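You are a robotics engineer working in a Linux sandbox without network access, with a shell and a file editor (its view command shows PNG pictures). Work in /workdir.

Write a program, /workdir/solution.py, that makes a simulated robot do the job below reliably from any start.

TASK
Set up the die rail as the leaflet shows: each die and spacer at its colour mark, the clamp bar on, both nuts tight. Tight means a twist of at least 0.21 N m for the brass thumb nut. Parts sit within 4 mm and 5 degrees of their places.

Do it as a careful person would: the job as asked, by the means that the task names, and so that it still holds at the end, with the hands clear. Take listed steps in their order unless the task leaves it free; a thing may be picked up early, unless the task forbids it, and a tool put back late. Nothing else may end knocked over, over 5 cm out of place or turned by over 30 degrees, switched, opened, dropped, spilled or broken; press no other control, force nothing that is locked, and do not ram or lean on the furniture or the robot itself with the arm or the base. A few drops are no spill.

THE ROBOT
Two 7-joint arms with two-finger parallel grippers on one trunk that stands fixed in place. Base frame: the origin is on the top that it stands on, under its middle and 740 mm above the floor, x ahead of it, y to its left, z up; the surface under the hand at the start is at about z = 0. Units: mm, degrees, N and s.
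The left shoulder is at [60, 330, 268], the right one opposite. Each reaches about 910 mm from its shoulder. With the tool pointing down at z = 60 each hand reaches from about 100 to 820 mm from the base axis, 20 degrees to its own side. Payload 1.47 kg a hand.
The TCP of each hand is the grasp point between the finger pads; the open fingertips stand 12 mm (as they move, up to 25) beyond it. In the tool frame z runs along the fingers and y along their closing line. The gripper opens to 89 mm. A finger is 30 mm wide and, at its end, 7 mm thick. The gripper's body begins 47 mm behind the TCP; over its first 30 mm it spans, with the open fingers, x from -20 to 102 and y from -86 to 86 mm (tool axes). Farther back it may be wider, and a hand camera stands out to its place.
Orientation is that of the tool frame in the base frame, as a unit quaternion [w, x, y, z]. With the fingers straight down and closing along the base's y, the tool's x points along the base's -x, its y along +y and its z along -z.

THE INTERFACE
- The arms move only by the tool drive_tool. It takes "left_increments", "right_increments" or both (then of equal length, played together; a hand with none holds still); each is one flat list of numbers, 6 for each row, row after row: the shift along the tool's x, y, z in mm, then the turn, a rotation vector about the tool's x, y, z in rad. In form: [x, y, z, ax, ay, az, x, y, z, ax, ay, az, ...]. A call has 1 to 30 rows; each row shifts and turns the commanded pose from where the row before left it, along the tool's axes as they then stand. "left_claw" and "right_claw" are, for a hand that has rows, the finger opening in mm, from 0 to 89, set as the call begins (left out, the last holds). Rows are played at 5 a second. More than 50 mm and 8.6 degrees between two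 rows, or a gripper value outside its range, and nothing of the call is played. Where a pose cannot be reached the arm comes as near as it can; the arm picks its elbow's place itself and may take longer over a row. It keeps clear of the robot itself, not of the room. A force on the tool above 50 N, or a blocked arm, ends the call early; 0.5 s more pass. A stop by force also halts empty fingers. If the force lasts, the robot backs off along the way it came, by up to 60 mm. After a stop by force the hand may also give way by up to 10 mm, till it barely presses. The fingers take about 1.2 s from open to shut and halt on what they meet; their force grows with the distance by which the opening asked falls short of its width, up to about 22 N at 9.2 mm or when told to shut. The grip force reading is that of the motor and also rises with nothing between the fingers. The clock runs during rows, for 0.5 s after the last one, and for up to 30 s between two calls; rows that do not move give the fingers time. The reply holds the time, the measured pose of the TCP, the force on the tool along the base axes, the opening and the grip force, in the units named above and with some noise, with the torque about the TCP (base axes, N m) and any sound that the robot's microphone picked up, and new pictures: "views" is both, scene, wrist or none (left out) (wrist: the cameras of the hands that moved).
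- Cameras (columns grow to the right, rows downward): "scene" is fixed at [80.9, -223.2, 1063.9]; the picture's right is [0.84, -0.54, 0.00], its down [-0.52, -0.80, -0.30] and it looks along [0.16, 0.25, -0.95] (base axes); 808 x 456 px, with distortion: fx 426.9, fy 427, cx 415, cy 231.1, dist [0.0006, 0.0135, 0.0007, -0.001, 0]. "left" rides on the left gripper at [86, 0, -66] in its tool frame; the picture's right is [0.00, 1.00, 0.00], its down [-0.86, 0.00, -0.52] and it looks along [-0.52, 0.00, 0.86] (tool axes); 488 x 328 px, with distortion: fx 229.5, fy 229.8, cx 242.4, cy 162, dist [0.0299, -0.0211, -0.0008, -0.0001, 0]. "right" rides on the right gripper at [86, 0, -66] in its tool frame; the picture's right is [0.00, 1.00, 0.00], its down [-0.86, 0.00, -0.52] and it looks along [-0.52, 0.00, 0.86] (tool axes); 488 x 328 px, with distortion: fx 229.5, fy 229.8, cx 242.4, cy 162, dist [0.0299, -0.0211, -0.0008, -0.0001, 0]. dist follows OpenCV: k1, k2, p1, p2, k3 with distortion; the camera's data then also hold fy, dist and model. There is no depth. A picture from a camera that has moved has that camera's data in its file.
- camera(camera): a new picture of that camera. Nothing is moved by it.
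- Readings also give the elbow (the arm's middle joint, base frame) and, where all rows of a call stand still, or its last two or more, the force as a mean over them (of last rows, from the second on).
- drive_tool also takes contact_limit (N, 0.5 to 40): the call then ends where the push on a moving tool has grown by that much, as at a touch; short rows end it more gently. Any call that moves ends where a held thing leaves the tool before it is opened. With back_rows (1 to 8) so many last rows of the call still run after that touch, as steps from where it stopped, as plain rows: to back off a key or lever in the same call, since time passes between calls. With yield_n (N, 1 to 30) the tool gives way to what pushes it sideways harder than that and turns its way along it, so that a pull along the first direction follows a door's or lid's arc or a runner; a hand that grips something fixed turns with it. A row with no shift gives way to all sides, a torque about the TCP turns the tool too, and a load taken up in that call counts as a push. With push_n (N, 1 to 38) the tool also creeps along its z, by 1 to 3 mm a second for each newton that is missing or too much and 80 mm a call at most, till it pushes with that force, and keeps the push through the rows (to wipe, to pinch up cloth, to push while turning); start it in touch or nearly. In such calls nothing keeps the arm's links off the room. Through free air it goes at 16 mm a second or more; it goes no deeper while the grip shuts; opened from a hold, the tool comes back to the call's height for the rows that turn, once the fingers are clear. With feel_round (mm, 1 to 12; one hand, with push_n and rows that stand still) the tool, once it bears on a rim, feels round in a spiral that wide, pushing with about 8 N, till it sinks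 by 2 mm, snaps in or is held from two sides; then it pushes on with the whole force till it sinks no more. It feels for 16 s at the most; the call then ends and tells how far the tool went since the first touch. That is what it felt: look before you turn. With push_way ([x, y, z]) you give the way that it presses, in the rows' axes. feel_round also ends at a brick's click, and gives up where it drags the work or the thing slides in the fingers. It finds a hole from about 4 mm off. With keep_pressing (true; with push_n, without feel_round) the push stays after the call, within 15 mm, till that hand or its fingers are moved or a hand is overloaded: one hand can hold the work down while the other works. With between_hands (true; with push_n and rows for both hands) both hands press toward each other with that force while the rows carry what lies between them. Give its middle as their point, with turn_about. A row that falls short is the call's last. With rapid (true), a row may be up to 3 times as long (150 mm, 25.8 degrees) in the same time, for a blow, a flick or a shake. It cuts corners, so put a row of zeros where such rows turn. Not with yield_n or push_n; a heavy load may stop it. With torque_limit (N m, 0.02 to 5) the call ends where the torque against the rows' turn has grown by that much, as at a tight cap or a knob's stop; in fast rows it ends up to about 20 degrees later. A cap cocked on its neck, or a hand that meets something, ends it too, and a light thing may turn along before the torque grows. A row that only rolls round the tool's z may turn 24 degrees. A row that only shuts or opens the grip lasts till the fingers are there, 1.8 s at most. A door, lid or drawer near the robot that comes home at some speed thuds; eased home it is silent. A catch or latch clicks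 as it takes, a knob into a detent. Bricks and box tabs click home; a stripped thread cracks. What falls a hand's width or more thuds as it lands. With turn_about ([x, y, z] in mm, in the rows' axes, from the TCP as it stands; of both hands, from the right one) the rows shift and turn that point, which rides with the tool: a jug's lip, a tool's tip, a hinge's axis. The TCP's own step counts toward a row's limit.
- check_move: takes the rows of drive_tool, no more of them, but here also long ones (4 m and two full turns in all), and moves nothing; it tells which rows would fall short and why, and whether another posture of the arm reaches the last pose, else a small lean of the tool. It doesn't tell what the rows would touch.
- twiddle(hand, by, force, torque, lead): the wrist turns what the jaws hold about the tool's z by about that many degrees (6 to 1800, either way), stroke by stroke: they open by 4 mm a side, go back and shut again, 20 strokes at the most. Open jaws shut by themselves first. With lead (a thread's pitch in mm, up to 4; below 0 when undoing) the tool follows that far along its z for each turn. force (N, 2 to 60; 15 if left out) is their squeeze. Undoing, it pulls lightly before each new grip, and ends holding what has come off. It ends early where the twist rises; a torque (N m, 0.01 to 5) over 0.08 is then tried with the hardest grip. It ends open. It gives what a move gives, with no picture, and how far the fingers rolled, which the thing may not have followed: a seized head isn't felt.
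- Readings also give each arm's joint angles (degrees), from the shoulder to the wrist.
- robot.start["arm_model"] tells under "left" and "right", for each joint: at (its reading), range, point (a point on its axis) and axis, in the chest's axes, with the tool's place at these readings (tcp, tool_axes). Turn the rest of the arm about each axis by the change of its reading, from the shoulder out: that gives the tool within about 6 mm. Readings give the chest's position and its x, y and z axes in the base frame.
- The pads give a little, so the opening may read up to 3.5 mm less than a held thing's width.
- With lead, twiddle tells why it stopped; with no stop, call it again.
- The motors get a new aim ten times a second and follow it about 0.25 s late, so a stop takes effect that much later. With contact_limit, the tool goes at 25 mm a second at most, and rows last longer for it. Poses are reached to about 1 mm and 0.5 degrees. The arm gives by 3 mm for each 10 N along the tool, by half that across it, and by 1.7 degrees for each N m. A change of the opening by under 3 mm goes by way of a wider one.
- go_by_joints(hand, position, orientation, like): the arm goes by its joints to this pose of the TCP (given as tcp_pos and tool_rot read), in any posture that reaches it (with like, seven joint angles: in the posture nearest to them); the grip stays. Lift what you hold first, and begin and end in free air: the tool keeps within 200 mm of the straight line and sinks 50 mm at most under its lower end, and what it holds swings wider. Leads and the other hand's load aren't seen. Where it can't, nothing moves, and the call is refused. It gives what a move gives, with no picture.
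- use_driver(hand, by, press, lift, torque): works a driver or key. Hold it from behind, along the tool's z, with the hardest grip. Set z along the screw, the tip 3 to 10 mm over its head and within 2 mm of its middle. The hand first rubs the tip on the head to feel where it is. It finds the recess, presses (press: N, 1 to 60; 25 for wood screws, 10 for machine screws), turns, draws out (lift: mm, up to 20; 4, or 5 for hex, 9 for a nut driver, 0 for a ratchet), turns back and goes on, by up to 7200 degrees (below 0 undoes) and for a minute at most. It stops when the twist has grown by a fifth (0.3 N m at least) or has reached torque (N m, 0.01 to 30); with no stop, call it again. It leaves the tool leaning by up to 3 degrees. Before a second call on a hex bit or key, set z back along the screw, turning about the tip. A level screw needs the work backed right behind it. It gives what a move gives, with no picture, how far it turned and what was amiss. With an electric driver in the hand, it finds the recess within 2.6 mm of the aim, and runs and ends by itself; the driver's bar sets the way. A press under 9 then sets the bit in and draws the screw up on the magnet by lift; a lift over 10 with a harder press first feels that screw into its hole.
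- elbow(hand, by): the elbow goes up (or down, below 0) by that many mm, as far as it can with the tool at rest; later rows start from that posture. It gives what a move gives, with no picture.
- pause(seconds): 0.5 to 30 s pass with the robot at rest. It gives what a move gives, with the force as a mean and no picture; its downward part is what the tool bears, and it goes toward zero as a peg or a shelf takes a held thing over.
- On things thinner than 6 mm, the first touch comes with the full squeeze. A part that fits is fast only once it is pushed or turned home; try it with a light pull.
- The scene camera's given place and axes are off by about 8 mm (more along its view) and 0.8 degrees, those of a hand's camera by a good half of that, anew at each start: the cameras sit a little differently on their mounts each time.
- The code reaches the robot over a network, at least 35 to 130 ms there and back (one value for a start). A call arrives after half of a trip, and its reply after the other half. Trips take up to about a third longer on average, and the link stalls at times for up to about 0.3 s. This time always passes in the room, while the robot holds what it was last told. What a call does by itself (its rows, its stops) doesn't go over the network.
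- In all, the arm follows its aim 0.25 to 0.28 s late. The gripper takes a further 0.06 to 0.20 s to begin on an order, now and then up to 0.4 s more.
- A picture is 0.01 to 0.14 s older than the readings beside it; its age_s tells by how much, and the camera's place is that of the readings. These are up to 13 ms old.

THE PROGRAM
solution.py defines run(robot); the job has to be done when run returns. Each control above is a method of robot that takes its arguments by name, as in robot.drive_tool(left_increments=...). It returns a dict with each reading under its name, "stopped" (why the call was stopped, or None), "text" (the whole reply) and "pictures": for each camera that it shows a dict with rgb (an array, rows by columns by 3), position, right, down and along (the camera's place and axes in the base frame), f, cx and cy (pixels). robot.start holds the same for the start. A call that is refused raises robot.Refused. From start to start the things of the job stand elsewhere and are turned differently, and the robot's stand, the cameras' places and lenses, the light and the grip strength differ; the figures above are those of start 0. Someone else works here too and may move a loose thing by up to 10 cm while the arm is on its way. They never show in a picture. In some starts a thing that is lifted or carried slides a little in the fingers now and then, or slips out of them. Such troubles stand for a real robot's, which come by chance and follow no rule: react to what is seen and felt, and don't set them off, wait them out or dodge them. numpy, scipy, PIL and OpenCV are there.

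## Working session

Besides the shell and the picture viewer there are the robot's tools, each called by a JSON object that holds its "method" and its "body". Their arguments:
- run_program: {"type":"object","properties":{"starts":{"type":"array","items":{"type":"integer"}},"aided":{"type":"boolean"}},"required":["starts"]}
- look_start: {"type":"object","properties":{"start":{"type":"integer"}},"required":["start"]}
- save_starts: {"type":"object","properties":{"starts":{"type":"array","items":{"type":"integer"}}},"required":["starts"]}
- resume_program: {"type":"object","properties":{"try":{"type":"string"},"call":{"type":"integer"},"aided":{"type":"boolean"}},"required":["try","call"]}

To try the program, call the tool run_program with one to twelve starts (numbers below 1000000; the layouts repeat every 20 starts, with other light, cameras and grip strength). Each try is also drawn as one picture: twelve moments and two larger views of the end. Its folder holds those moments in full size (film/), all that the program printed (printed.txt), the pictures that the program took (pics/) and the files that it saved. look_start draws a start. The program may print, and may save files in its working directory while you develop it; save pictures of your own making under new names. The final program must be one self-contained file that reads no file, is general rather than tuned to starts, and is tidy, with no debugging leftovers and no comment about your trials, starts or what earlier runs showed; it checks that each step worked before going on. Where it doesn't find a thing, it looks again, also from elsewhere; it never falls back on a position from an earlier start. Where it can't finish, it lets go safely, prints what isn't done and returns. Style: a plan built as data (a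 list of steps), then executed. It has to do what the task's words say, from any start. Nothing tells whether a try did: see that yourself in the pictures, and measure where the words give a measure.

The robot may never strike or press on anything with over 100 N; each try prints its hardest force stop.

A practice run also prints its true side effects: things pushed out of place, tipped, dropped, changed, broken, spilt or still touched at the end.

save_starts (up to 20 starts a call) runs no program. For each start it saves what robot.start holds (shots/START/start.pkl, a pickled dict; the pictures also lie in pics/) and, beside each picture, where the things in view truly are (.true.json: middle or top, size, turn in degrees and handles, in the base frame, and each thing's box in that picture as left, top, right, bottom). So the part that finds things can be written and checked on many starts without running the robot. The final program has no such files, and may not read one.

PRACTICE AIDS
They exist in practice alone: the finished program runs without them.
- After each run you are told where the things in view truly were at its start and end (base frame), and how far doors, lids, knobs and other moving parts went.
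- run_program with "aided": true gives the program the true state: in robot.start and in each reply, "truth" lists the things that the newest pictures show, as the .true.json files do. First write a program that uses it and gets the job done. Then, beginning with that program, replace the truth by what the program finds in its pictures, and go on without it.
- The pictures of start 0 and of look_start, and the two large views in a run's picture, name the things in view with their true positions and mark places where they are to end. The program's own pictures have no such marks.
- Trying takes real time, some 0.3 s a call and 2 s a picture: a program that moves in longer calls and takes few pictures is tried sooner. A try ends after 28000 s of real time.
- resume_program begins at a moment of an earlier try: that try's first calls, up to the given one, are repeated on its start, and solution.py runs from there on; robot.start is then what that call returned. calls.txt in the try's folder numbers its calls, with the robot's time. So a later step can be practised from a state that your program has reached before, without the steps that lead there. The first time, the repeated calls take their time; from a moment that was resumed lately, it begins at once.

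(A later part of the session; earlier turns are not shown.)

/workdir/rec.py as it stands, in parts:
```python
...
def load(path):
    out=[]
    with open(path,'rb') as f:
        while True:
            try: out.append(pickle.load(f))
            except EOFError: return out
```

```bash
cd /workdir; cat src/i_job.py src/f_scene.py; cat devrun.py ed.py show.sh rec.py
```

```text
# ---------------------------------------------------------------- the job

TWIST, LEAST_TWIST = 0.28, 0.23     # N m; a nut is tight from 0.21 on
PITCH = 1.25
PART_NAMES = ["spacer" if colour == "black" else f"{colour} die" for colour, _ in ROW]


class Job(Handler):
    """The steps of the leaflet. Each one checks its work, and raises Trouble if that is not right."""

    def __init__(self, robot):
        super().__init__(robot)
        self.row, self.nuts = [], {}    # the parts in the slot, in their order; the nuts on the studs

    def on_rail(self, pose):
        return (inv(self.rail.pose) @ pose)[:3, 3]

    def measure(self, thing, views, axis, reach=0):
        """Find how far along one of the rail's axes a fitted part sits."""
        if all(self.is_gone(thing, view) for view in views):
            self.forget(thing)
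            raise Trouble(f"the {thing.name} is not on the rail")
        evidence, basis = self.evidence(views, thing), np.r_[0, 0, 0, self.rail.pose[:3, axis]][None]
        poses = shift(np.arange(-reach, reach + 1, 3)[:, None] * basis[:, 3:]) @ thing.pose
        thing.pose = evidence.polish(evidence.climb(poses, np.full(6, 2.0), basis=basis)[0][0], basis)
        return self.on_rail(thing.pose)[axis]

    def insert(self, arm, place, may_feel):
        """Lower a die or spacer until its tang is in the slot."""
        for _ in range(4):
            arm.move(shift(0, 0, 58) @ place @ inv(arm.hold), 8.0)
            height = self.let_down(arm, place, force=12)
            if 5 < height < 14 and may_feel:
                arm.press(10, feel_round=3)
                arm.move(shift(0, 0, 3.5) @ arm.pose)
                arm.aim, height = arm.pose, self.height_over(arm, place, 5)
            if height < 5:
                return
            arm.move(shift(0, 0, 58 - height) @ arm.aim, 8.0)
            place = shift((1.8 if height > 14 else -1.5) * self.rail.pose[:3, 0]) @ place
        raise Trouble(f"the {arm.load.name} did not go into the slot")

    def seat(self, index):
        """Put a die or spacer into the slot, a little off its neighbour, and slide it up to its mark."""
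        shape, half, along = die_shape(*ROW[index]), ROW[index][1] / 2, self.rail.pose[:3, 0]
        free_from = self.on_rail(self.row[-1].pose)[0] + ROW[index - 1][1] / 2 if index else -STOP
        entry, target = min(free_from + half + 4, (free_from + STOP) / 2), MARKS[index] - 1.6 - 0.15 * index
        way = self.fetch(shape, self.rail.pose @ shift(entry, 0, SEAT - TANG), steepest=16)
        arm, thing, is_last = way.arm, way.thing, index == len(ROW) - 1
        self.insert(arm, way.goal, may_feel=not is_last)
        if not is_last:
            tool = arm.pose
            arm.move(shift(0, 0, 1.5) @ tool)
            arm.glide(shift((target - self.on_rail(tool @ arm.hold)[0]) * along) @ arm.aim, 1.0, contact_limit=10)
            arm.glide(shift(0, 0, -8) @ arm.aim, 1.0, contact_limit=3)
        self.let_go(way)
        felt = self.on_rail(thing.pose)[0]
        thing.pose = shift((felt - entry) * along) @ way.goal
        seen = self.measure(thing, [self.snap(arm)], 0)
        if ROW[index][0] == "black":
            seen, thing.pose = felt, shift((felt - entry) * along) @ way.goal
        if abs(seen - MARKS[index]) > 3.6:
            raise Trouble(f"the {thing.name} is {abs(seen - MARKS[index]):.1f} mm off its mark")
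        thing.fitted = True
        self.row.append(thing)

    def lay_bar(self):
        """Lower the bar beside the dies, bring it up to them just over the studs, and thread it on."""
        way = self.fetch(BAR, self.rail.pose @ shift(0, STUD_Y, WALL), steepest=5)
        arm, across = way.arm, self.rail.pose[:3, 1]
        over = shift(0, 0, STUD_TOP - WALL + 5) @ way.goal @ inv(arm.hold)
        arm.move(shift(-4 * across) @ over, 4.0, contact_limit=5)
        arm.glide(shift(-0.6 * across) @ over, 1.0, contact_limit=5)
        for _ in range(4):
            arm.press(10, feel_round=3)
            if self.height_over(arm, way.goal, 4) < 5.5:
                break
        else:
            raise Trouble("the clamp bar did not go down over the studs")
        self.let_go(way)
        self.bar.pose = way.goal
        if self.measure(self.bar, [self.snap(arm)], 2) > WALL + 3:
            raise Trouble("the clamp bar does not lie flat")
        self.bar.pose, self.bar.fitted = way.goal, True

    def put_nut_on(self, side):
        """Set a nut on a stud and feel it onto the stud's tip. The fingers stay on it."""
        way = self.fetch(NUT, self.rail.pose @ shift(side * STUD_X, STUD_Y, STUD_TOP), steepest=5, centred=True)
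        arm = way.arm
        arm.glide(shift(0, 0, 5) @ way.goal @ inv(arm.hold), 4.0, contact_limit=4)
        arm.press(8, feel_round=3)
        if self.height_over(arm, way.goal, -1.5) > -1.5:
            raise Trouble("the thumb nut did not find the stud")
        self.unload(arm)
        way.thing.pose, way.thing.fitted = shift(0, 0, -4) @ way.goal, True
        self.nuts[side] = way

    def screw_nut(self, side):
        """Run a nut down until the wrist feels the twist, and look whether it sits on the bar."""
        if side in self.nuts and self.nuts[side].thing.fitted:
            way = self.nuts[side]
            tool = way.thing.pose @ way.grip
            self.hover(way.arm, raised(backed(tool), gripper(WIDE).cloud), way.joints[1])
            way.arm.move(tool, 4.0, claw=way.openings[1], contact_limit=6)
        else:
            self.put_nut_on(side)
        way = self.nuts[side]
        arm, nut = way.arm, way.thing
        for by, torque in [(1800, TWIST)] + [(360, TWIST)] * 3 + [(120, LEAST_TWIST)]:
            stopped = arm.call("twiddle", hand=arm.side, by=by, lead=PITCH, torque=torque)
            if stopped:
                break
        arm.aim, arm.claw = arm.pose, arm.opening
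        self.withdraw(arm, arm.opening)
        nut.pose = shift(0, 0, WALL + BAR_TOP + 3 - STUD_TOP) @ way.goal
        if self.measure(nut, [self.snap(arm)], 2, reach=3) > WALL + BAR_TOP + 2:
            raise Trouble("the thumb nut is not down on the bar")
        if not stopped or "torque asked" not in stopped:
            raise Trouble("the thumb nut did not come tight")

    def stand_back(self):
        for arm in self.arms:
            self.park(arm)

    def recover(self):
        self.free_hands()
        if self.table.pose is not None:
            self.search()


# ---------------------------------------------------------------- the plan

ATTEMPTS = 8
PLAN = ([("find the rail and the parts", "survey", ())]
        + [(f"seat part {i + 1}, the {name}", "seat", (i,)) for i, name in enumerate(PART_NAMES)]
        + [("lay the clamp bar on", "lay_bar", ()),
           ("screw the first nut tight", "screw_nut", (-1,)),
           ("screw the second nut tight", "screw_nut", (1,)),
           ("bring the hands clear", "stand_back", ())])


def perform(job, words, action, arguments):
    """Try a step until it has worked; tells whether it did."""
    for attempt in range(ATTEMPTS):
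        try:
            if attempt:
                job.recover()
            getattr(job, action)(*arguments)
            return True
        except Trouble as trouble:
            print(f"{words}: {trouble}")
    return False


def run(robot):
    job = Job(robot)
    for number, step in enumerate(PLAN):
        if not perform(job, *step):
            print("Not done: " + "; ".join(words for words, *_ in PLAN[number:]))
            perform(job, "let go", "free_hands", ())
            return
    print("The die rail is set up.")
# ---------------------------------------------------------------- finding the things

# For the left hand, mirrored for the right: (x, y, yaw, pitch) of looks at the table, and
# (x on the rail, yaw, pitch, distance) of looks at the rail.
TABLE_LOOKS = [(380, 520, -90, -25), (200, 360, -120, -22), (470, 200, -90, -28), (220, 60, -90, -25)]
RAIL_LOOKS = [(-70, -90, -5, 200), (-40, 180, -10, 230), (-20, 0, -15, 230)]
CONVINCING = 0.42               # a shape in its true pose agrees with the pictures better than this
UNMISTAKABLE = 0.65             # no wrong shape agrees this well, save the white die: its label looks like steel


class Scene(Mover):
    """Finds the things and keeps track of where they are."""

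    def __init__(self, robot):
        super().__init__(robot)
        self.table, self.rail, self.bar = Thing("table", None), Thing("rail", RAIL), Thing("clamp bar", BAR)
        self.large = [self.bar, Thing("leaflet", LEAFLET), Thing("die block", BLOCK), Thing("die block", BLOCK),
                      Thing("bar rest", REST)]
        self.small = [Thing("spacer" if colour == "black" else f"{colour} die", die_shape(colour, length))
                      for colour, length in sorted(ROW, key=lambda entry: -entry[1])]
        self.small += [Thing("thumb nut", NUT), Thing("thumb nut", NUT)]
        self.things += [self.table, self.rail] + self.large + self.small
        self.last_seen = {}

    def snap(self, arm):
        return View(arm, self.other(arm))

    def evidence(self, views, thing):
        return Evidence(views, thing.shape, self.known(thing))

    def table_places(self, step_x, step_y, border=10):
        (x0, y0, _), (x1, y1, _) = self.table.shape.hull.low + border, self.table.shape.hull.high - border
        return grid(np.arange(x0, x1, step_x), np.arange(y0, y1, step_y), [0])

    def look(self, arm, target, yaw, pitch, distance):
        """A list with the picture of a point from about this direction; empty if the arm cannot get there."""
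        yaws, pitches, distances = grid(range(-180, 180, 15), [0, -12, 12, -24], [0, 50]).T
        try:
            self.go_to_one(arm, aiming(np.array(target, float), yaw + yaws, pitch + pitches, distance + distances),
                           abs(yaws) / 30 + abs(pitches) / 12 + distances / 40)
        except Trouble:
            return []
        return [self.snap(arm)]

    def look_over_table(self, swerve=0):
        return [view for arm, s in zip(self.arms, (1, -1)) for x, y, yaw, pitch in TABLE_LOOKS[::s]
                for view in self.look(arm, (x, s * y, 0), s * (yaw + swerve), pitch, 420)]

    def look_closely(self, target, earlier=(), distance=190):
        """A picture of a point along a free line of sight, from another side than the earlier pictures."""
        yaws, pitches, further = grid(range(-180, 180, 15), [-3, -15, 9, -27], [0, 50]).T
        goals = aiming(target, yaws, pitches, distance + further)
        sights = unit((goals @ MOUNT)[:, :3, 3] - target)
        around = [thing for thing in self.known() if thing not in self.small or norm(thing.middle - target) > 15]
        costs = (abs(pitches + 3) / 12 + further / 40 + np.maximum(
            0, 15 - clearance(around, target + sights[:, None] * np.arange(25, 180, 10)[:, None])) / 6)
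        for view in earlier:
            costs += 15 * np.maximum(0, sights @ unit(view.eye - target) - 0.64)
        for arm in sorted(self.arms, key=lambda arm: norm(arm.chain.points[0] - target)):
            try:
                self.go_to_one(arm, goals, costs + norm(twist(goals @ inv(arm.pose)), axis=1) / 250)
                return self.snap(arm)
            except Trouble:
                continue
        raise Trouble("no hand gets a look at it")

    def look_round(self, target, distance=190):
        first = self.look_closely(target, (), distance)
        return first, self.look_closely(target, [first], distance)

    def survey(self):
        """Find the rail, calibrate the cameras on it, and find all else."""
        views = self.look_over_table(0 if self.rail.pose is None else 40)
        self.rail.pose = find_rail(views)
        if self.rail.pose is None:
            views += self.look_over_table(-40)
            self.rail.pose = find_rail(views)
        if self.rail.pose is None:
            raise Trouble("the rail's colour marks were not found")
        for arm, s in zip(self.arms[::-1], (-1, 1)):
            for x, yaw, pitch, distance in RAIL_LOOKS:
                views += self.look(arm, apply(self.rail.pose, np.array([s * x, -35, SEAT])), s * yaw, pitch, distance)
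        calibrate(views, self.arms, self.rail, self.known(self.rail))
        self.table.shape, self.table.pose = find_table(views), np.eye(4)
        self.find_missing(views)
        self.search()

    def missing(self, things=None):
        return [thing for thing in things or self.things if thing.pose is None]

    def forget(self, thing):
        self.last_seen[thing] = thing.pose
        thing.pose, thing.views, thing.fitted = None, (), False

    def search(self):
        """Find what is missing: first round the places where it was, then all over the table."""
        for thing in self.missing():
            if thing.pose is None and thing in self.last_seen:
                middle = apply(self.last_seen[thing], thing.shape.middle) * (1, 1, 0)
                self.find_missing(self.look_round(middle, 300), middle)
        for swerve in (40, -40):
            if self.missing():
                self.find_missing(self.look_over_table(swerve))
        if self.missing():
            raise Trouble("not found: " + ", ".join(thing.name for thing in self.missing()))

    def find_missing(self, views, near=None):
        """Pick out the missing things in pictures from afar; the small ones are then looked at closely."""
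        for thing in self.missing(self.large):
            evidence = self.evidence(views, thing)
            if near is None:
                places, yaws = self.table_places(11, 30), twist(self.rail.pose)[2] + np.arange(-24, 25, 6)
            else:
                places, yaws = near + grid(range(-132, 133, 12), range(-132, 133, 12), [0]), np.arange(0, 360, 6)
            pose = find_large(evidence, places + 7 * Z * (thing is self.bar), yaws)
            if evidence.agreement(pose[None])[0] > CONVINCING:
                thing.pose = pose
        places = self.table_places(12, 12) + 4 * Z
        tall = [thing for thing in self.known() if thing.shape in (TRUNK, LEAFLET)]
        places = places[(clearance(tall, places[:, None] + grid([0], [-45, 0, 45], [30])) > 5) & (places[:, 0] > 40)]
        bases = [thing for thing in self.known() if thing.fitted or thing not in self.small]
        for inside, top in (4, 10), (22, SEAT), (50, SEAT - TANG + DIE_TOP):
            places[clearance(bases, places[:, None] * (1, 1, 0) + inside * Z) < 0, 2] = top
        places = places if near is None else places[norm(places - near, axis=1) < 220]
        for thing in self.missing(self.small) * 3:
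            if thing.pose is None:
                place = find_place(self.evidence(views, thing), places)
                places = places[norm((places - place)[:, :2], axis=1) > 20]
                self.identify(place, thing)

    def identify(self, place, guess):
        """Look closely at a place, and note which of the missing parts lies there, if any."""
        try:
            views = self.look_round(place)
        except Trouble:
            return
        matches = []
        for thing in {thing.shape: thing for thing in [guess] + self.missing(self.small)}.values():
            evidence = self.evidence(views, thing)
            pose, merit = find_attitude(evidence, place)
            agreement = evidence.agreement(pose[None])[0]
            matches.append((merit, agreement, thing, settled(thing.shape, evidence.polish(pose))))
            if agreement > UNMISTAKABLE and "white" not in thing.shape.skin[3]:
                break
        _, agreement, thing, pose = max(matches, key=lambda match: match[0])
        if agreement > CONVINCING:
            thing.pose, thing.views = pose, views

    def is_gone(self, thing, view):
        """Whether a picture that shows enough of a thing's place shows it gone from there."""
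        area, colours, _ = self.evidence([view], thing).terms(thing.pose[None], 0.7, 600)[:, 0]
        return area > 0.15 * thing.shape.skin[2].sum() and colours < -0.05 * area

    def has_drifted(self, thing, view):
        evidence = self.evidence([view], thing)
        poses, scores = evidence.climb(thing.pose[None], np.array([0, 0, 5, 4, 4, 0]), basis=ON_TABLE)
        drift = norm(apply(poses[0], thing.shape.corners) - apply(thing.pose, thing.shape.corners), axis=1).mean()
        return drift > 3 and scores[0] > 1.15 * evidence.score(thing.pose[None])[0]

    def check_round(self, view, target):
        """Make sure that a thing and the loose things round it are still where they were seen."""
        moved = [thing for thing in self.known() if thing in self.large + self.small and not thing.fitted
                 and clearance([thing], target.middle[None], cap=131.0) < 130
                 and (self.is_gone(thing, view) or thing is target and self.has_drifted(thing, view))]
        for thing in moved:
            self.forget(thing)
        if moved:
            raise Trouble("no longer in its place: " + ", ".join(thing.name for thing in moved))
"""Development only: run the job with logging, checkpoints and comparison with the truth."""
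import sys,os,pickle,time,traceback,glob,json; sys.path.insert(0,'/workdir')
import core
from core import *
import rec
np.set_printoptions(precision=2,suppress=True,linewidth=200)
SHAPES={'bar':BAR,'nut':NUT,'rail':RAIL,'block':BLOCK,'rest':REST,'leaf':LEAFLET,'trunk':TRUNK,**{c:die_shape(c,l) for c,l in ROW}}
class P(pickle.Pickler):
    def persistent_id(s,o):
        if isinstance(o,rec.Rec): return 'robot'
        if isinstance(o,Shape):
            for k,v in SHAPES.items():
                if v is o: return k
class U(pickle.Unpickler):
    def persistent_load(s,k): return s.robot if k=='robot' else SHAPES[k]
def save(job,name):
    for t in job.things:
        for v in t.views: v.__dict__.pop('tints',None)
    with open(name,'wb') as f: P(f).dump(job.__dict__)
def restore(name,robot,cls):
    with open(name,'rb') as f: u=U(f); u.robot=robot; d=u.load()
    job=cls.__new__(cls); job.__dict__.update(d); job.r=robot
    return job
def shape_of(name):
    if 'marked' in name: return SHAPES[name.split('-')[0]]
    return {'gap spacer':SHAPES['black'],'brass thumb nut':NUT,'clamp bar':BAR,'bar rest':REST,'die block':BLOCK,'leaflet':LEAFLET}.get(name)
TRUST=True
class Dev(Job):
    def __init__(s,r): s.r=r; super().__init__(r)
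    def vs(s,thing,pose=None):
        pose=thing.pose if pose is None else pose
        if pose is None: return thing.name+' ?'
        m=apply(pose,thing.shape.middle); y=np.degrees(np.arctan2(pose[1,0],pose[0,0])); txt='%s at %s yaw %.1f lean %.1f'%(thing.name,m.round(1),y,lean(pose))
        c=[t for t in s.r.truth if shape_of(t['name']) is thing.shape]
        if c: t=min(c,key=lambda t:norm(m-t['centre'])); txt+=' | err %s dyaw %.1f tilt %s'%((m-t['centre']).round(1),(y-t['yaw']+90)%180-90,t['tilt'])
        return txt
    def snap(s,arm):
        v=super().snap(arm); s.lastview=v; return v
    def identify(s,place,guess):
        before=s.missing(); super().identify(place,guess); new=[t for t in before if t.pose is not None]
        s.r.p('IDENT',place.round(),guess.name,'->',[s.vs(t) for t in new])
    def is_gone(s,thing,view):
        m=super().is_gone(thing,view); ev=s.evidence([view],thing); a,c,e=ev.terms(thing.pose[None],.7,600)[:,0]
        if m or (a>.15*thing.shape.skin[2].sum() and c<.35*a): s.r.p('GONE' if m else 'weak',s.vs(thing),'area %.2f vote %.2f'%(a/thing.shape.skin[2].sum(),c/(a+1)))
        return m
    def has_drifted(s,thing,view):
        m=super().has_drifted(thing,view)
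        if m: s.r.p('DRIFTED',s.vs(thing))
        return m
    def take(s,w):
        s.r.p('TAKE',s.vs(w.thing),'%s c%.1f w%d open%s lean %d>%d g%s'%(w.arm.side,w.cost,w.width,np.array(w.openings),180-lean(w.thing.pose@w.grip),180-lean(w.goal@w.grip),(w.grip[:3,3]+w.grip[:3,2]*fingertip(w.width)).round(1)),'goal',w.goal[:3,3]); super().take(w)
    def keep_hand(s,arm,view,tag):
        c=[t for t in s.r.truth if shape_of(t['name']) is arm.load.shape]; m=apply(arm.pose@arm.hold,arm.load.shape.middle)
        t=min(c,key=lambda t:norm(m-t['centre'])) if c else None
        view.__dict__.pop('tints',None)
        with open('hand_%d_%s.pkl'%(s.r.n,tag),'wb') as f: P(f).dump(dict(view=view,hold=arm.hold,tool=arm.pose,thing=replace(arm.load,views=()),others=[replace(k,views=()) for k in s.known()],truth=t,width=arm.opening))
    def see_load(s,arm):
        h=arm.hold; super().see_load(arm); h2=arm.hold; arm.hold=h; s.keep_hand(arm,s.lastview,'x'); arm.hold=h2; m=arm.load.shape.middle
        ch=norm(h-h2)>1e-6
        s.r.p('SLID rot %s shift %s'%(twist(h2@inv(h)),apply(h2,m)-apply(h,m)) if ch else 'held',s.vs(arm.load,arm.pose@arm.hold))
    def measure(s,thing,views,axis,*a,**k):
        p=thing.pose; v=views[0]; v.__dict__.pop('tints',None)
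        with open('meas_%d.pkl'%s.r.n,'wb') as f: P(f).dump(dict(view=v,thing=replace(thing,views=()),others=[replace(k,views=()) for k in s.known(thing)],truth=s.r.truth,axis=axis,rail=s.rail.pose))
        m=super().measure(thing,views,axis,*a,**k); s.r.p('MEASURE was %.1f now %.1f'%(s.on_rail(p)[axis],m),s.vs(thing)); return m
    def let_down(s,arm,goal,*a,**k):
        h=super().let_down(arm,goal,*a,**k); s.r.p('DOWN %.1f'%h,'in rail',(inv(s.rail.pose)@arm.pose@arm.hold)[:3,3]); return h
def play(robot,resume=None,first=0,last=99,cls=None,recover=False):
    cls=cls or Dev
    r=rec.Rec(robot); job=restore(resume,r,cls) if resume else cls(r)
    if resume:
        for a in job.arms: a.reading=robot.start
        r.n=int(resume.split('_')[-1][:-4])
    for number,(words,name,args) in list(enumerate(PLAN))[first:last]:
        r.p('STEP',name,args,number)
        for attempt in range(ATTEMPTS):
            try:
                if attempt or recover: recover=False; job.recover()
                getattr(job,name)(*args); break
            except Trouble as e:
                r.p('TROUBLE',e,[f.name for f in traceback.extract_tb(e.__traceback__)][1:]); print(number,name,args,'trouble:',e); save(job,'fail%d_%d.pkl'%(number,r.n))
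            except Exception as e:
                r.p('CRASH',traceback.format_exc()[-1200:]); print('CRASH',name,args,e); save(job,'fail%d_%d.pkl'%(number,r.n)); return job
        else: print('GAVE UP'); r.p('GAVE UP'); return job
        save(job,'ck%d_%d.pkl'%(number+1,r.n))
        if name=='seat': t=job.row[-1]; r.p('SEATED',job.on_rail(t.pose)-(MARKS[args[0]],0,14),job.vs(t))
        if name=='survey':
            for t in job.large: r.p(job.vs(t))
    print('done',round(time.time()-r.t0)); r.p('DONE'); return job

def resumed(robot,f):
    r=rec.Rec(robot); job=restore(f,r,Dev); r.n=int(f.split('_')[-1][:-4])
    for a in job.arms: a.reading=robot.start
    return job
def sub(f,a,b):
    f='/workdir/'+f; s=open(f).read(); assert s.count(a)==1,(f,a,s.count(a)); open(f,'w').write(s.replace(a,b))
def between(f,a,b,new):
    f='/workdir/'+f; s=open(f).read(); assert s.count(a)==1,(f,a,s.count(a)); i=s.index(a); j=s.index(b,i+len(a)) if b else len(s); open(f,'w').write(s[:i]+new+s[j:])
A,B,C,D,E,F,G,H,I=['src/%s.py'%n for n in 'a_shapes b_arms c_motion d_views e_match f_scene g_grips h_hands i_job'.split()]
#!/bin/bash
# show.sh RUN [pattern]
for d in runs/$1_start*; do echo == $d; sed -n '/STEP seat\|STEP lay\|STEP scr\|STEP tight/,$p' $d/log.txt | grep -E "^[A-Za-z]|REFUSED" | grep -vE "${2:-STEP}" | cut -c1-${3:-200}; done
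"""Development only: a recording stand-in for the robot."""
import pickle,time,numpy as np
class Rec:
    def __init__(s,robot):
        s.robot=robot; s.start=robot.start; s.Refused=robot.Refused; s.n=0; s.checks=0
        s.log=open('log.txt','w'); s.f=open('rec.pkl','wb'); pickle.dump(('start',{},robot.start),s.f); s.t0=time.time()
        s.truth=[]; s.note(robot.start); s.last=time.time()
    def note(s,r):
        for t in r.get('truth') or []:
            s.truth=[u for u in s.truth if not(u['name']==t['name'] and (np.linalg.norm(np.subtract(u['centre'],t['centre']))<15 or t['name'] not in('gap spacer','brass thumb nut','die block')))]+[t]
    def p(s,*a): print(*a,file=s.log,flush=True)
    def __getattr__(s,name):
        def call(**kw):
            t=time.time(); think=t-s.last
            h=kw.get('hand') or ('left' if 'left_increments' in kw else 'right')
            short={k:(np.round(np.reshape(v,(-1,6)).sum(0)*[1,1,1,57.3,57.3,57.3],1).tolist() if 'increments' in k else np.round(v,1).tolist() if k in('position',) else v) for k,v in kw.items() if k not in('hand','orientation','like')}
            short=' '.join('%s=%s'%(k.replace('_increments',''),v) for k,v in short.items())
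            try: r=getattr(s.robot,name)(**kw)
            except s.Refused as e:
                s.p('   REFUSED',name,h,short,e,np.round(kw.get('like',0))); pickle.dump((name,kw,str(e)),s.f); s.last=time.time(); raise
            if name=='check_move': s.last=time.time(); s.n+=1; s.checks+=1; return r
            s.n+=1; pickle.dump((name,kw,r),s.f); s.f.flush(); s.note(r); s.last=time.time()
            if 't' in r:
                extra=r['text'].split('\n')[0][:300] if name=='twiddle' or 'push_n' in kw else ''
                dj=np.round(abs(np.subtract(r[h+'_joint angles'],kw['like'])).max()) if 'like' in kw else ''
                s.p('  %d t%.0f [%.1f+%.1f] %s %s %s -> %s F%s w%s g%s %s %s %s'%(s.n,r['t'],think,s.last-t,name[:5],h[0],short,r[h+'_tcp_pos'],r[h+'_ft_force'],r[h+'_grip_width'],r[h+'_grip_force'],dj,r['stopped'] or '',extra))
            return r
        return call
def load(path):
    out=[]
    with open(path,'rb') as f:
        while True:
            try: out.append(pickle.load(f))
            except EOFError: return out
```

```bash
cd /workdir; for s in 4 5 6 7; do echo == $s; grep -n -i "short\|meet\|keep" runs/026_start$s/log.txt | cut -c1-420 | head -12; done
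```

```text
== 4
360:TROUBLE the left hand fell short of its goal ['seat', 'fetch', 'take', 'take', 'move']
362:TROUBLE the left hand fell short of its goal ['recover', 'free_hands', 'move']
364:TROUBLE the left hand fell short of its goal ['recover', 'free_hands', 'move']
366:TROUBLE the left hand fell short of its goal ['recover', 'free_hands', 'move']
368:TROUBLE the left hand fell short of its goal ['recover', 'free_hands', 'move']
370:TROUBLE the left hand fell short of its goal ['recover', 'free_hands', 'move']
372:TROUBLE the left hand fell short of its goal ['recover', 'free_hands', 'move']
374:TROUBLE the left hand fell short of its goal ['recover', 'free_hands', 'move']
== 5
312:TROUBLE the left hand fell short of its goal ['seat', 'fetch', 'take', 'take', 'move']
314:TROUBLE the left hand fell short of its goal ['recover', 'free_hands', 'move']
316:TROUBLE the left hand fell short of its goal ['recover', 'free_hands', 'move']
318:TROUBLE the left hand fell short of its goal ['recover', 'free_hands', 'move']
320:TROUBLE the left hand fell short of its goal ['recover', 'free_hands', 'move']
322:TROUBLE the left hand fell short of its goal ['recover', 'free_hands', 'move']
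324:TROUBLE the left hand fell short of its goal ['recover', 'free_hands', 'move']
326:TROUBLE the left hand fell short of its goal ['recover', 'free_hands', 'move']
== 6
231:TROUBLE the right hand fell short of its goal ['seat', 'fetch', 'take', 'take', 'move']
233:TROUBLE the right hand fell short of its goal ['recover', 'free_hands', 'move']
235:TROUBLE the right hand fell short of its goal ['recover', 'free_hands', 'move']
237:TROUBLE the right hand fell short of its goal ['recover', 'free_hands', 'move']
239:TROUBLE the right hand fell short of its goal ['recover', 'free_hands', 'move']
241:TROUBLE the right hand fell short of its goal ['recover', 'free_hands', 'move']
243:TROUBLE the right hand fell short of its goal ['recover', 'free_hands', 'move']
245:TROUBLE the right hand fell short of its goal ['recover', 'free_hands', 'move']
== 7
277:TROUBLE the right hand fell short of its goal ['seat', 'fetch', 'take', 'take', 'move']
279:TROUBLE the right hand fell short of its goal ['recover', 'free_hands', 'move']
281:TROUBLE the right hand fell short of its goal ['recover', 'free_hands', 'move']
283:TROUBLE the right hand fell short of its goal ['recover', 'free_hands', 'move']
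285:TROUBLE the right hand fell short of its goal ['recover', 'free_hands', 'move']
287:TROUBLE the right hand fell short of its goal ['recover', 'free_hands', 'move']
289:TROUBLE the right hand fell short of its goal ['recover', 'free_hands', 'move']
291:TROUBLE the right hand fell short of its goal ['recover', 'free_hands', 'move']
```

```bash
cd /workdir; cat > t22.py <<'E'
import rec,sys,numpy as np
np.set_printoptions(precision=1,suppress=True,linewidth=200)
for s in (4,5,6,7):
    L=rec.load(f'runs/026_start{s}/rec.pkl')
    print('==',s)
    for name,kw,r in L[-13:-5]:
        if isinstance(r,str): print(r); continue
        h=kw.get('hand') or ('left' if 'left_increments' in kw else 'right')
        print(name,h,r[h+'_tcp_pos'],r[h+'_tool_rot'],r[h+'_joint angles'],r[h+'_elbow'],r['text'].split('\n')[0][:300])
    o='left' if h=='right' else 'right'
    print('other',r[o+'_tcp_pos'],r[o+'_joint angles'],r[o+'_elbow'])
print(L[0][2]['arm_model']['left'])
E
python3 t22.py; sed -n 345,361p runs/026_start4/log.txt | cut -c1-250
```

```text
== 4
drive_tool left [177.0, -239.6, 76.8] [0.12, 0.857, 0.444, -0.231] [70.2, 25.0, 4.1, 116.3, 50.1, 28.4, 85.8] [113.6, 168.3, 510.7] t: 743.5
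drive_tool left [177.1, -239.5, 76.8] [0.12, 0.857, 0.444, -0.231] [70.2, 25.0, 4.1, 116.3, 50.1, 28.4, 85.8] [113.6, 168.3, 510.7] t: 744.2
drive_tool left [164.6, -258.2, 37.7] [0.118, 0.859, 0.441, -0.231] [70.5, 32.3, 6.5, 112.2, 52.4, 24.6, 83.4] [121.3, 140.0, 486.8] t: 747.9
drive_tool left [164.4, -258.2, 37.7] [0.118, 0.859, 0.44, -0.231] [70.6, 32.3, 6.5, 112.1, 52.4, 24.7, 83.4] [121.3, 140.0, 486.8] t: 749.9
drive_tool left [164.5, -257.8, 52.6] [0.118, 0.859, 0.441, -0.231] [71.0, 30.2, 5.7, 112.7, 50.9, 26.0, 85.4] [115.9, 145.1, 497.1] t: 752.0
drive_tool left [164.1, -257.6, 109.4] [0.118, 0.859, 0.44, -0.231] [72.5, 23.3, 3.0, 113.3, 45.0, 31.5, 92.7] [106.4, 172.4, 514.9] t: 753.6
drive_tool left [164.0, -257.8, 109.7] [0.118, 0.859, 0.441, -0.231] [72.5, 23.3, 3.0, 113.3, 45.0, 31.5, 92.7] [105.5, 171.4, 516.9] t: 754.6
drive_tool left [164.0, -257.7, 109.7] [0.118, 0.859, 0.441, -0.231] [72.5, 23.3, 3.0, 113.3, 45.0, 31.5, 92.7] [105.5, 171.4, 516.9] t: 755.4
other [350.1, -629.0, 319.7] [-46.6, -12.3, 0.6, 114.9, 0.2, 77.2, 3.7] [54.0, -323.9, 566.9]
== 5
drive_tool left [140.1, -198.4, 92.1] [0.08, 0.772, 0.622, -0.103] [79.4, 15.8, 1.1, 126.0, 13.0, 24.8, 147.0] [85.3, 199.8, 536.4] t: 653.8
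drive_tool left [140.1, -198.5, 92.3] [0.08, 0.772, 0.622, -0.103] [79.4, 15.8, 1.1, 126.0, 13.0, 24.8, 147.0] [85.3, 199.8, 536.4] t: 654.6
drive_tool left [136.9, -209.6, 48.5] [0.08, 0.772, 0.622, -0.103] [79.3, 23.1, 2.2, 124.2, 14.2, 19.3, 146.0] [88.6, 167.8, 518.8] t: 658.2
drive_tool left [136.9, -210.0, 48.5] [0.08, 0.772, 0.622, -0.103] [79.3, 23.2, 2.2, 124.1, 14.2, 19.3, 146.0] [88.6, 167.8, 518.8] t: 660.4
drive_tool left [137.5, -210.1, 64.6] [0.08, 0.772, 0.622, -0.103] [79.6, 21.0, 1.6, 124.0, 13.6, 21.6, 146.7] [88.1, 178.1, 522.9] t: 662.6
drive_tool left [137.2, -209.2, 101.3] [0.08, 0.772, 0.622, -0.103] [80.2, 16.3, 0.7, 123.5, 12.1, 26.8, 148.4] [82.2, 198.8, 536.0] t: 664.0
drive_tool left [137.1, -209.2, 101.1] [0.08, 0.772, 0.622, -0.103] [80.2, 16.3, 0.7, 123.5, 12.1, 26.8, 148.4] [82.2, 198.8, 536.0] t: 664.9
drive_tool left [137.1, -209.2, 101.2] [0.08, 0.772, 0.622, -0.103] [80.2, 16.3, 0.7, 123.5, 12.1, 26.8, 148.4] [82.2, 198.8, 536.0] t: 665.7
other [349.7, -629.7, 320.0] [-47.3, -11.9, 1.2, 114.4, 0.2, 77.8, 3.7] [55.3, -322.6, 564.7]
== 6
drive_tool right [187.0, 219.2, 98.9] [-0.061, 0.871, -0.473, -0.116] [73.4, 21.3, 0.8, 114.9, 19.5, 35.5, 116.0] [101.5, -182.2, 522.1] t: 494.4
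drive_tool right [187.0, 219.2, 99.0] [-0.061, 0.871, -0.473, -0.116] [73.4, 21.3, 0.8, 114.8, 19.5, 35.5, 116.0] [101.5, -182.2, 522.1] t: 495.1
drive_tool right [181.0, 228.9, 55.7] [-0.064, 0.87, -0.475, -0.115] [73.8, 27.4, 1.8, 113.9, 20.7, 30.0, 115.5] [108.6, -156.5, 505.9] t: 498.8
drive_tool right [181.1, 229.0, 55.9] [-0.064, 0.87, -0.475, -0.115] [73.8, 27.3, 1.8, 114.0, 20.7, 29.9, 115.5] [110.1, -156.0, 503.2] t: 500.8
drive_tool right [181.9, 229.8, 69.3] [-0.064, 0.87, -0.475, -0.115] [74.0, 25.9, 1.4, 113.6, 20.0, 31.8, 116.2] [108.7, -160.3, 507.3] t: 503.0
drive_tool right [180.6, 230.3, 108.3] [-0.063, 0.87, -0.475, -0.114] [74.5, 21.7, 0.6, 112.7, 18.2, 36.8, 118.5] [101.7, -180.1, 520.1] t: 505.1
drive_tool right [180.6, 230.1, 108.0] [-0.062, 0.87, -0.475, -0.115] [74.5, 21.7, 0.6, 112.7, 18.3, 36.8, 118.5] [101.7, -180.1, 520.1] t: 506.1
drive_tool right [180.6, 230.2, 108.0] [-0.062, 0.87, -0.475, -0.115] [74.5, 21.7, 0.6, 112.7, 18.2, 36.8, 118.5] [101.7, -180.1, 520.1] t: 506.9
other [349.6, 630.9, 320.1] [-46.0, -11.8, -0.1, 114.3, 0.1, 77.7, 3.9] [52.7, 325.5, 566.8]
== 7
drive_tool right [211.0, 179.2, 93.7] [0.0, 0.463, 0.887, 0.001] [74.4, 21.1, -1.0, 112.9, 0.4, 46.0, -51.8] [103.4, -182.0, 521.0] t: 580.3
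drive_tool right [211.0, 179.2, 93.8] [0.0, 0.463, 0.887, 0.001] [74.4, 21.1, -1.0, 112.9, 0.4, 46.0, -51.8] [103.4, -182.0, 521.0] t: 581.1
drive_tool right [211.0, 178.7, 49.1] [0.001, 0.455, 0.891, -0.001] [73.7, 26.0, -0.2, 114.0, 0.1, 40.2, -52.6] [106.6, -161.2, 509.3] t: 584.5
drive_tool right [211.0, 178.8, 49.2] [0.0, 0.454, 0.891, -0.001] [73.7, 25.9, -0.2, 114.0, 0.1, 40.2, -52.6] [106.6, -161.2, 509.3] t: 586.7
drive_tool right [211.5, 178.8, 64.5] [0.0, 0.454, 0.891, -0.001] [73.5, 24.3, -0.1, 113.6, 0.0, 42.3, -52.6] [111.9, -168.7, 516.5] t: 588.9
drive_tool right [211.5, 178.3, 126.5] [0.0, 0.455, 0.891, -0.001] [72.8, 18.1, 0.7, 111.1, -0.3, 51.0, -52.3] [101.5, -194.6, 529.6] t: 590.6
drive_tool right [211.6, 178.4, 127.7] [0.0, 0.455, 0.891, -0.001] [72.8, 18.0, 0.7, 111.1, -0.3, 51.1, -52.3] [101.7, -195.8, 527.7] t: 591.4
drive_tool right [211.6, 178.4, 127.7] [0.0, 0.455, 0.891, -0.001] [72.8, 18.0, 0.7, 111.1, -0.3, 51.1, -52.3] [101.7, -195.8, 527.7] t: 592.2
other [350.4, 629.9, 319.6] [-46.6, -12.1, 0.5, 114.7, 0.3, 77.3, 3.9] [53.0, 317.8, 564.1]
{'at': [61.73, -30.51, -24.44, 125.32, -12.22, 83.05, -138.15], 'range': [[-175.0, 175.0], [-116.0, 118.0], [-175.0, 175.0], [-3.0, 181.0], [-175.0, 175.0], [-95.0, 178.0], [-175.0, 175.0]], 'point': [[60.0, 330.0, 0.0], [60.0, 330.0, 0.0], [-10.5, 461.0, 252.5], [28.2, 435.0, 276.7], [299.2, 214.3, 310.5], [299.2, 214.3, 310.5], [355.8, 163.6, 213.5]], 'axis': [[0.0, 0.0, -1.0], [0.8807, 0.4736, 0.0], [0.2404, -0.4471, -0.8615], [0.633, 0.7451, -0.21], [-0.7394, 0.6623, 0.121], [0.6672, 0.7449, 0.0001], [0.0, -0.0001, 1.0]], 'slides': [False, False, False, False, False, False, False], 'tcp': [355.8, 163.6, 63.7], 'tool_axes': [[-1.0, 0.0, 0.0], [0.0, 1.0, 0.0001], [0.0, 0.0001, -1.0]]}
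  297 t707 [0.0+1.6] drive r right=[0.0, 0.0, 0.0, 0.0, 0.0, 0.0] views=wrist -> [325.0, -174.3, 124.2] F[-0.4, 0.3, 0.3] w88.8 g0.0   
weak spacer at [ 324.6 -173.5   34. ] yaw -90.0 lean 0.0 | err [-0.4  0.5  0. ] dyaw -0.0 tilt 0 area 0.34 vote 0.29
MEASURE was 63.6 now 63.9 spacer at [ 324.6 -173.8   34. ] yaw -90.0 lean 0.0 | err [-0.4  0.2  0. ] dyaw -0.0 tilt 0
SEATED [-1.73  0.    0.  ] spacer at [ 324.6 -173.5   34. ] yaw -90.0 lean 0.0 | err [-0.4  0.5  0. ] dyaw -0.0 tilt 0
STEP seat (6,) 7
  298 t710 [0.4+2.7] go_by r position=[350.0, -630.0, 320.0] -> [350.1, -629.0, 319.7] F[0.1, 0.3, -0.1] w88.8 g0.0 1.0  
TAKE yellow die at [ 162.7 -260.2   26.4] yaw -35.0 lean 0.0 | err [-0.3 -0.2  0.4] dyaw -0.0 tilt 0 left c5.8 w30 open[46 46] lean 30>30 g[-0.  -9.2 15.1] goal [ 140. -160.    0.]
  359 t739 [0.6+2.9] go_by l position=[474.1, -27.0, 260.7] -> [474.2, -25.9, 260.4] F[0.0, 0.1, 0.2] w88.8 g0.0 2.0  
  360 t740 [0.0+1.5] go_by l position=[177.4, -239.2, 110.2] -> [177.0, -238.7, 110.0] F[-0.1, 0.3, 0.5] w88.8 g0.1 2.0  
  361 t744 [0.0+2.4] drive l left=[17.1, 0.0, 29.7, 0.0, -0.0, 0.0] contact_limit=6 left_claw=46.0 -> [177.0, -239.6, 76.8] F[-0.6, 0.3, 0.0] w45.7 g0.2   
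  362 t744 [0.0+1.7] drive l left=[0.0, 0.0, 0.0, 0.0, 0.0, 0.0] views=wrist -> [177.1, -239.5, 76.8] F[-0.6, -0.1, 0.0] w45.7 g0.0   
  363 t748 [0.8+2.8] drive l left=[0.0, 0.4, 45.3, 0.3, -0.0, 0.6] contact_limit=6 -> [164.6, -258.2, 37.7] F[0.2, -0.1, 0.3] w45.7 g0.1   
  364 t750 [0.0+2.2] drive l left=[0.0, 0.0, 0.0, 0.0, 0.0, 0.0] left_claw=0.0 -> [164.4, -258.2, 37.7] F[-0.1, 0.4, 0.6] w29.7 g26.5   
  365 t752 [0.0+3.1] drive l left=[-7.5, -0.0, -13.0, -0.0, 0.0, 0.0] contact_limit=18 -> [164.5, -257.8, 52.6] F[-0.3, -0.9, -2.9] w29.7 g26.6   
  366 t754 [0.0+2.7] drive l left=[-38.9, -0.0, -67.5, -0.0, 0.0, 0.0] -> [164.1, -257.6, 109.4] F[0.2, -0.6, -2.6] w29.7 g27.2   
TROUBLE the left hand fell short of its goal ['seat', 'fetch', 'take', 'take', 'move']
  367 t755 [0.0+1.4] drive l left=[-10.1, -0.0, -17.4, 0.0, 0.0, -0.0] contact_limit=25 -> [164.0, -257.8, 109.7] F[0.1, 0.3, -2.4] w29.7 g27.1   
```

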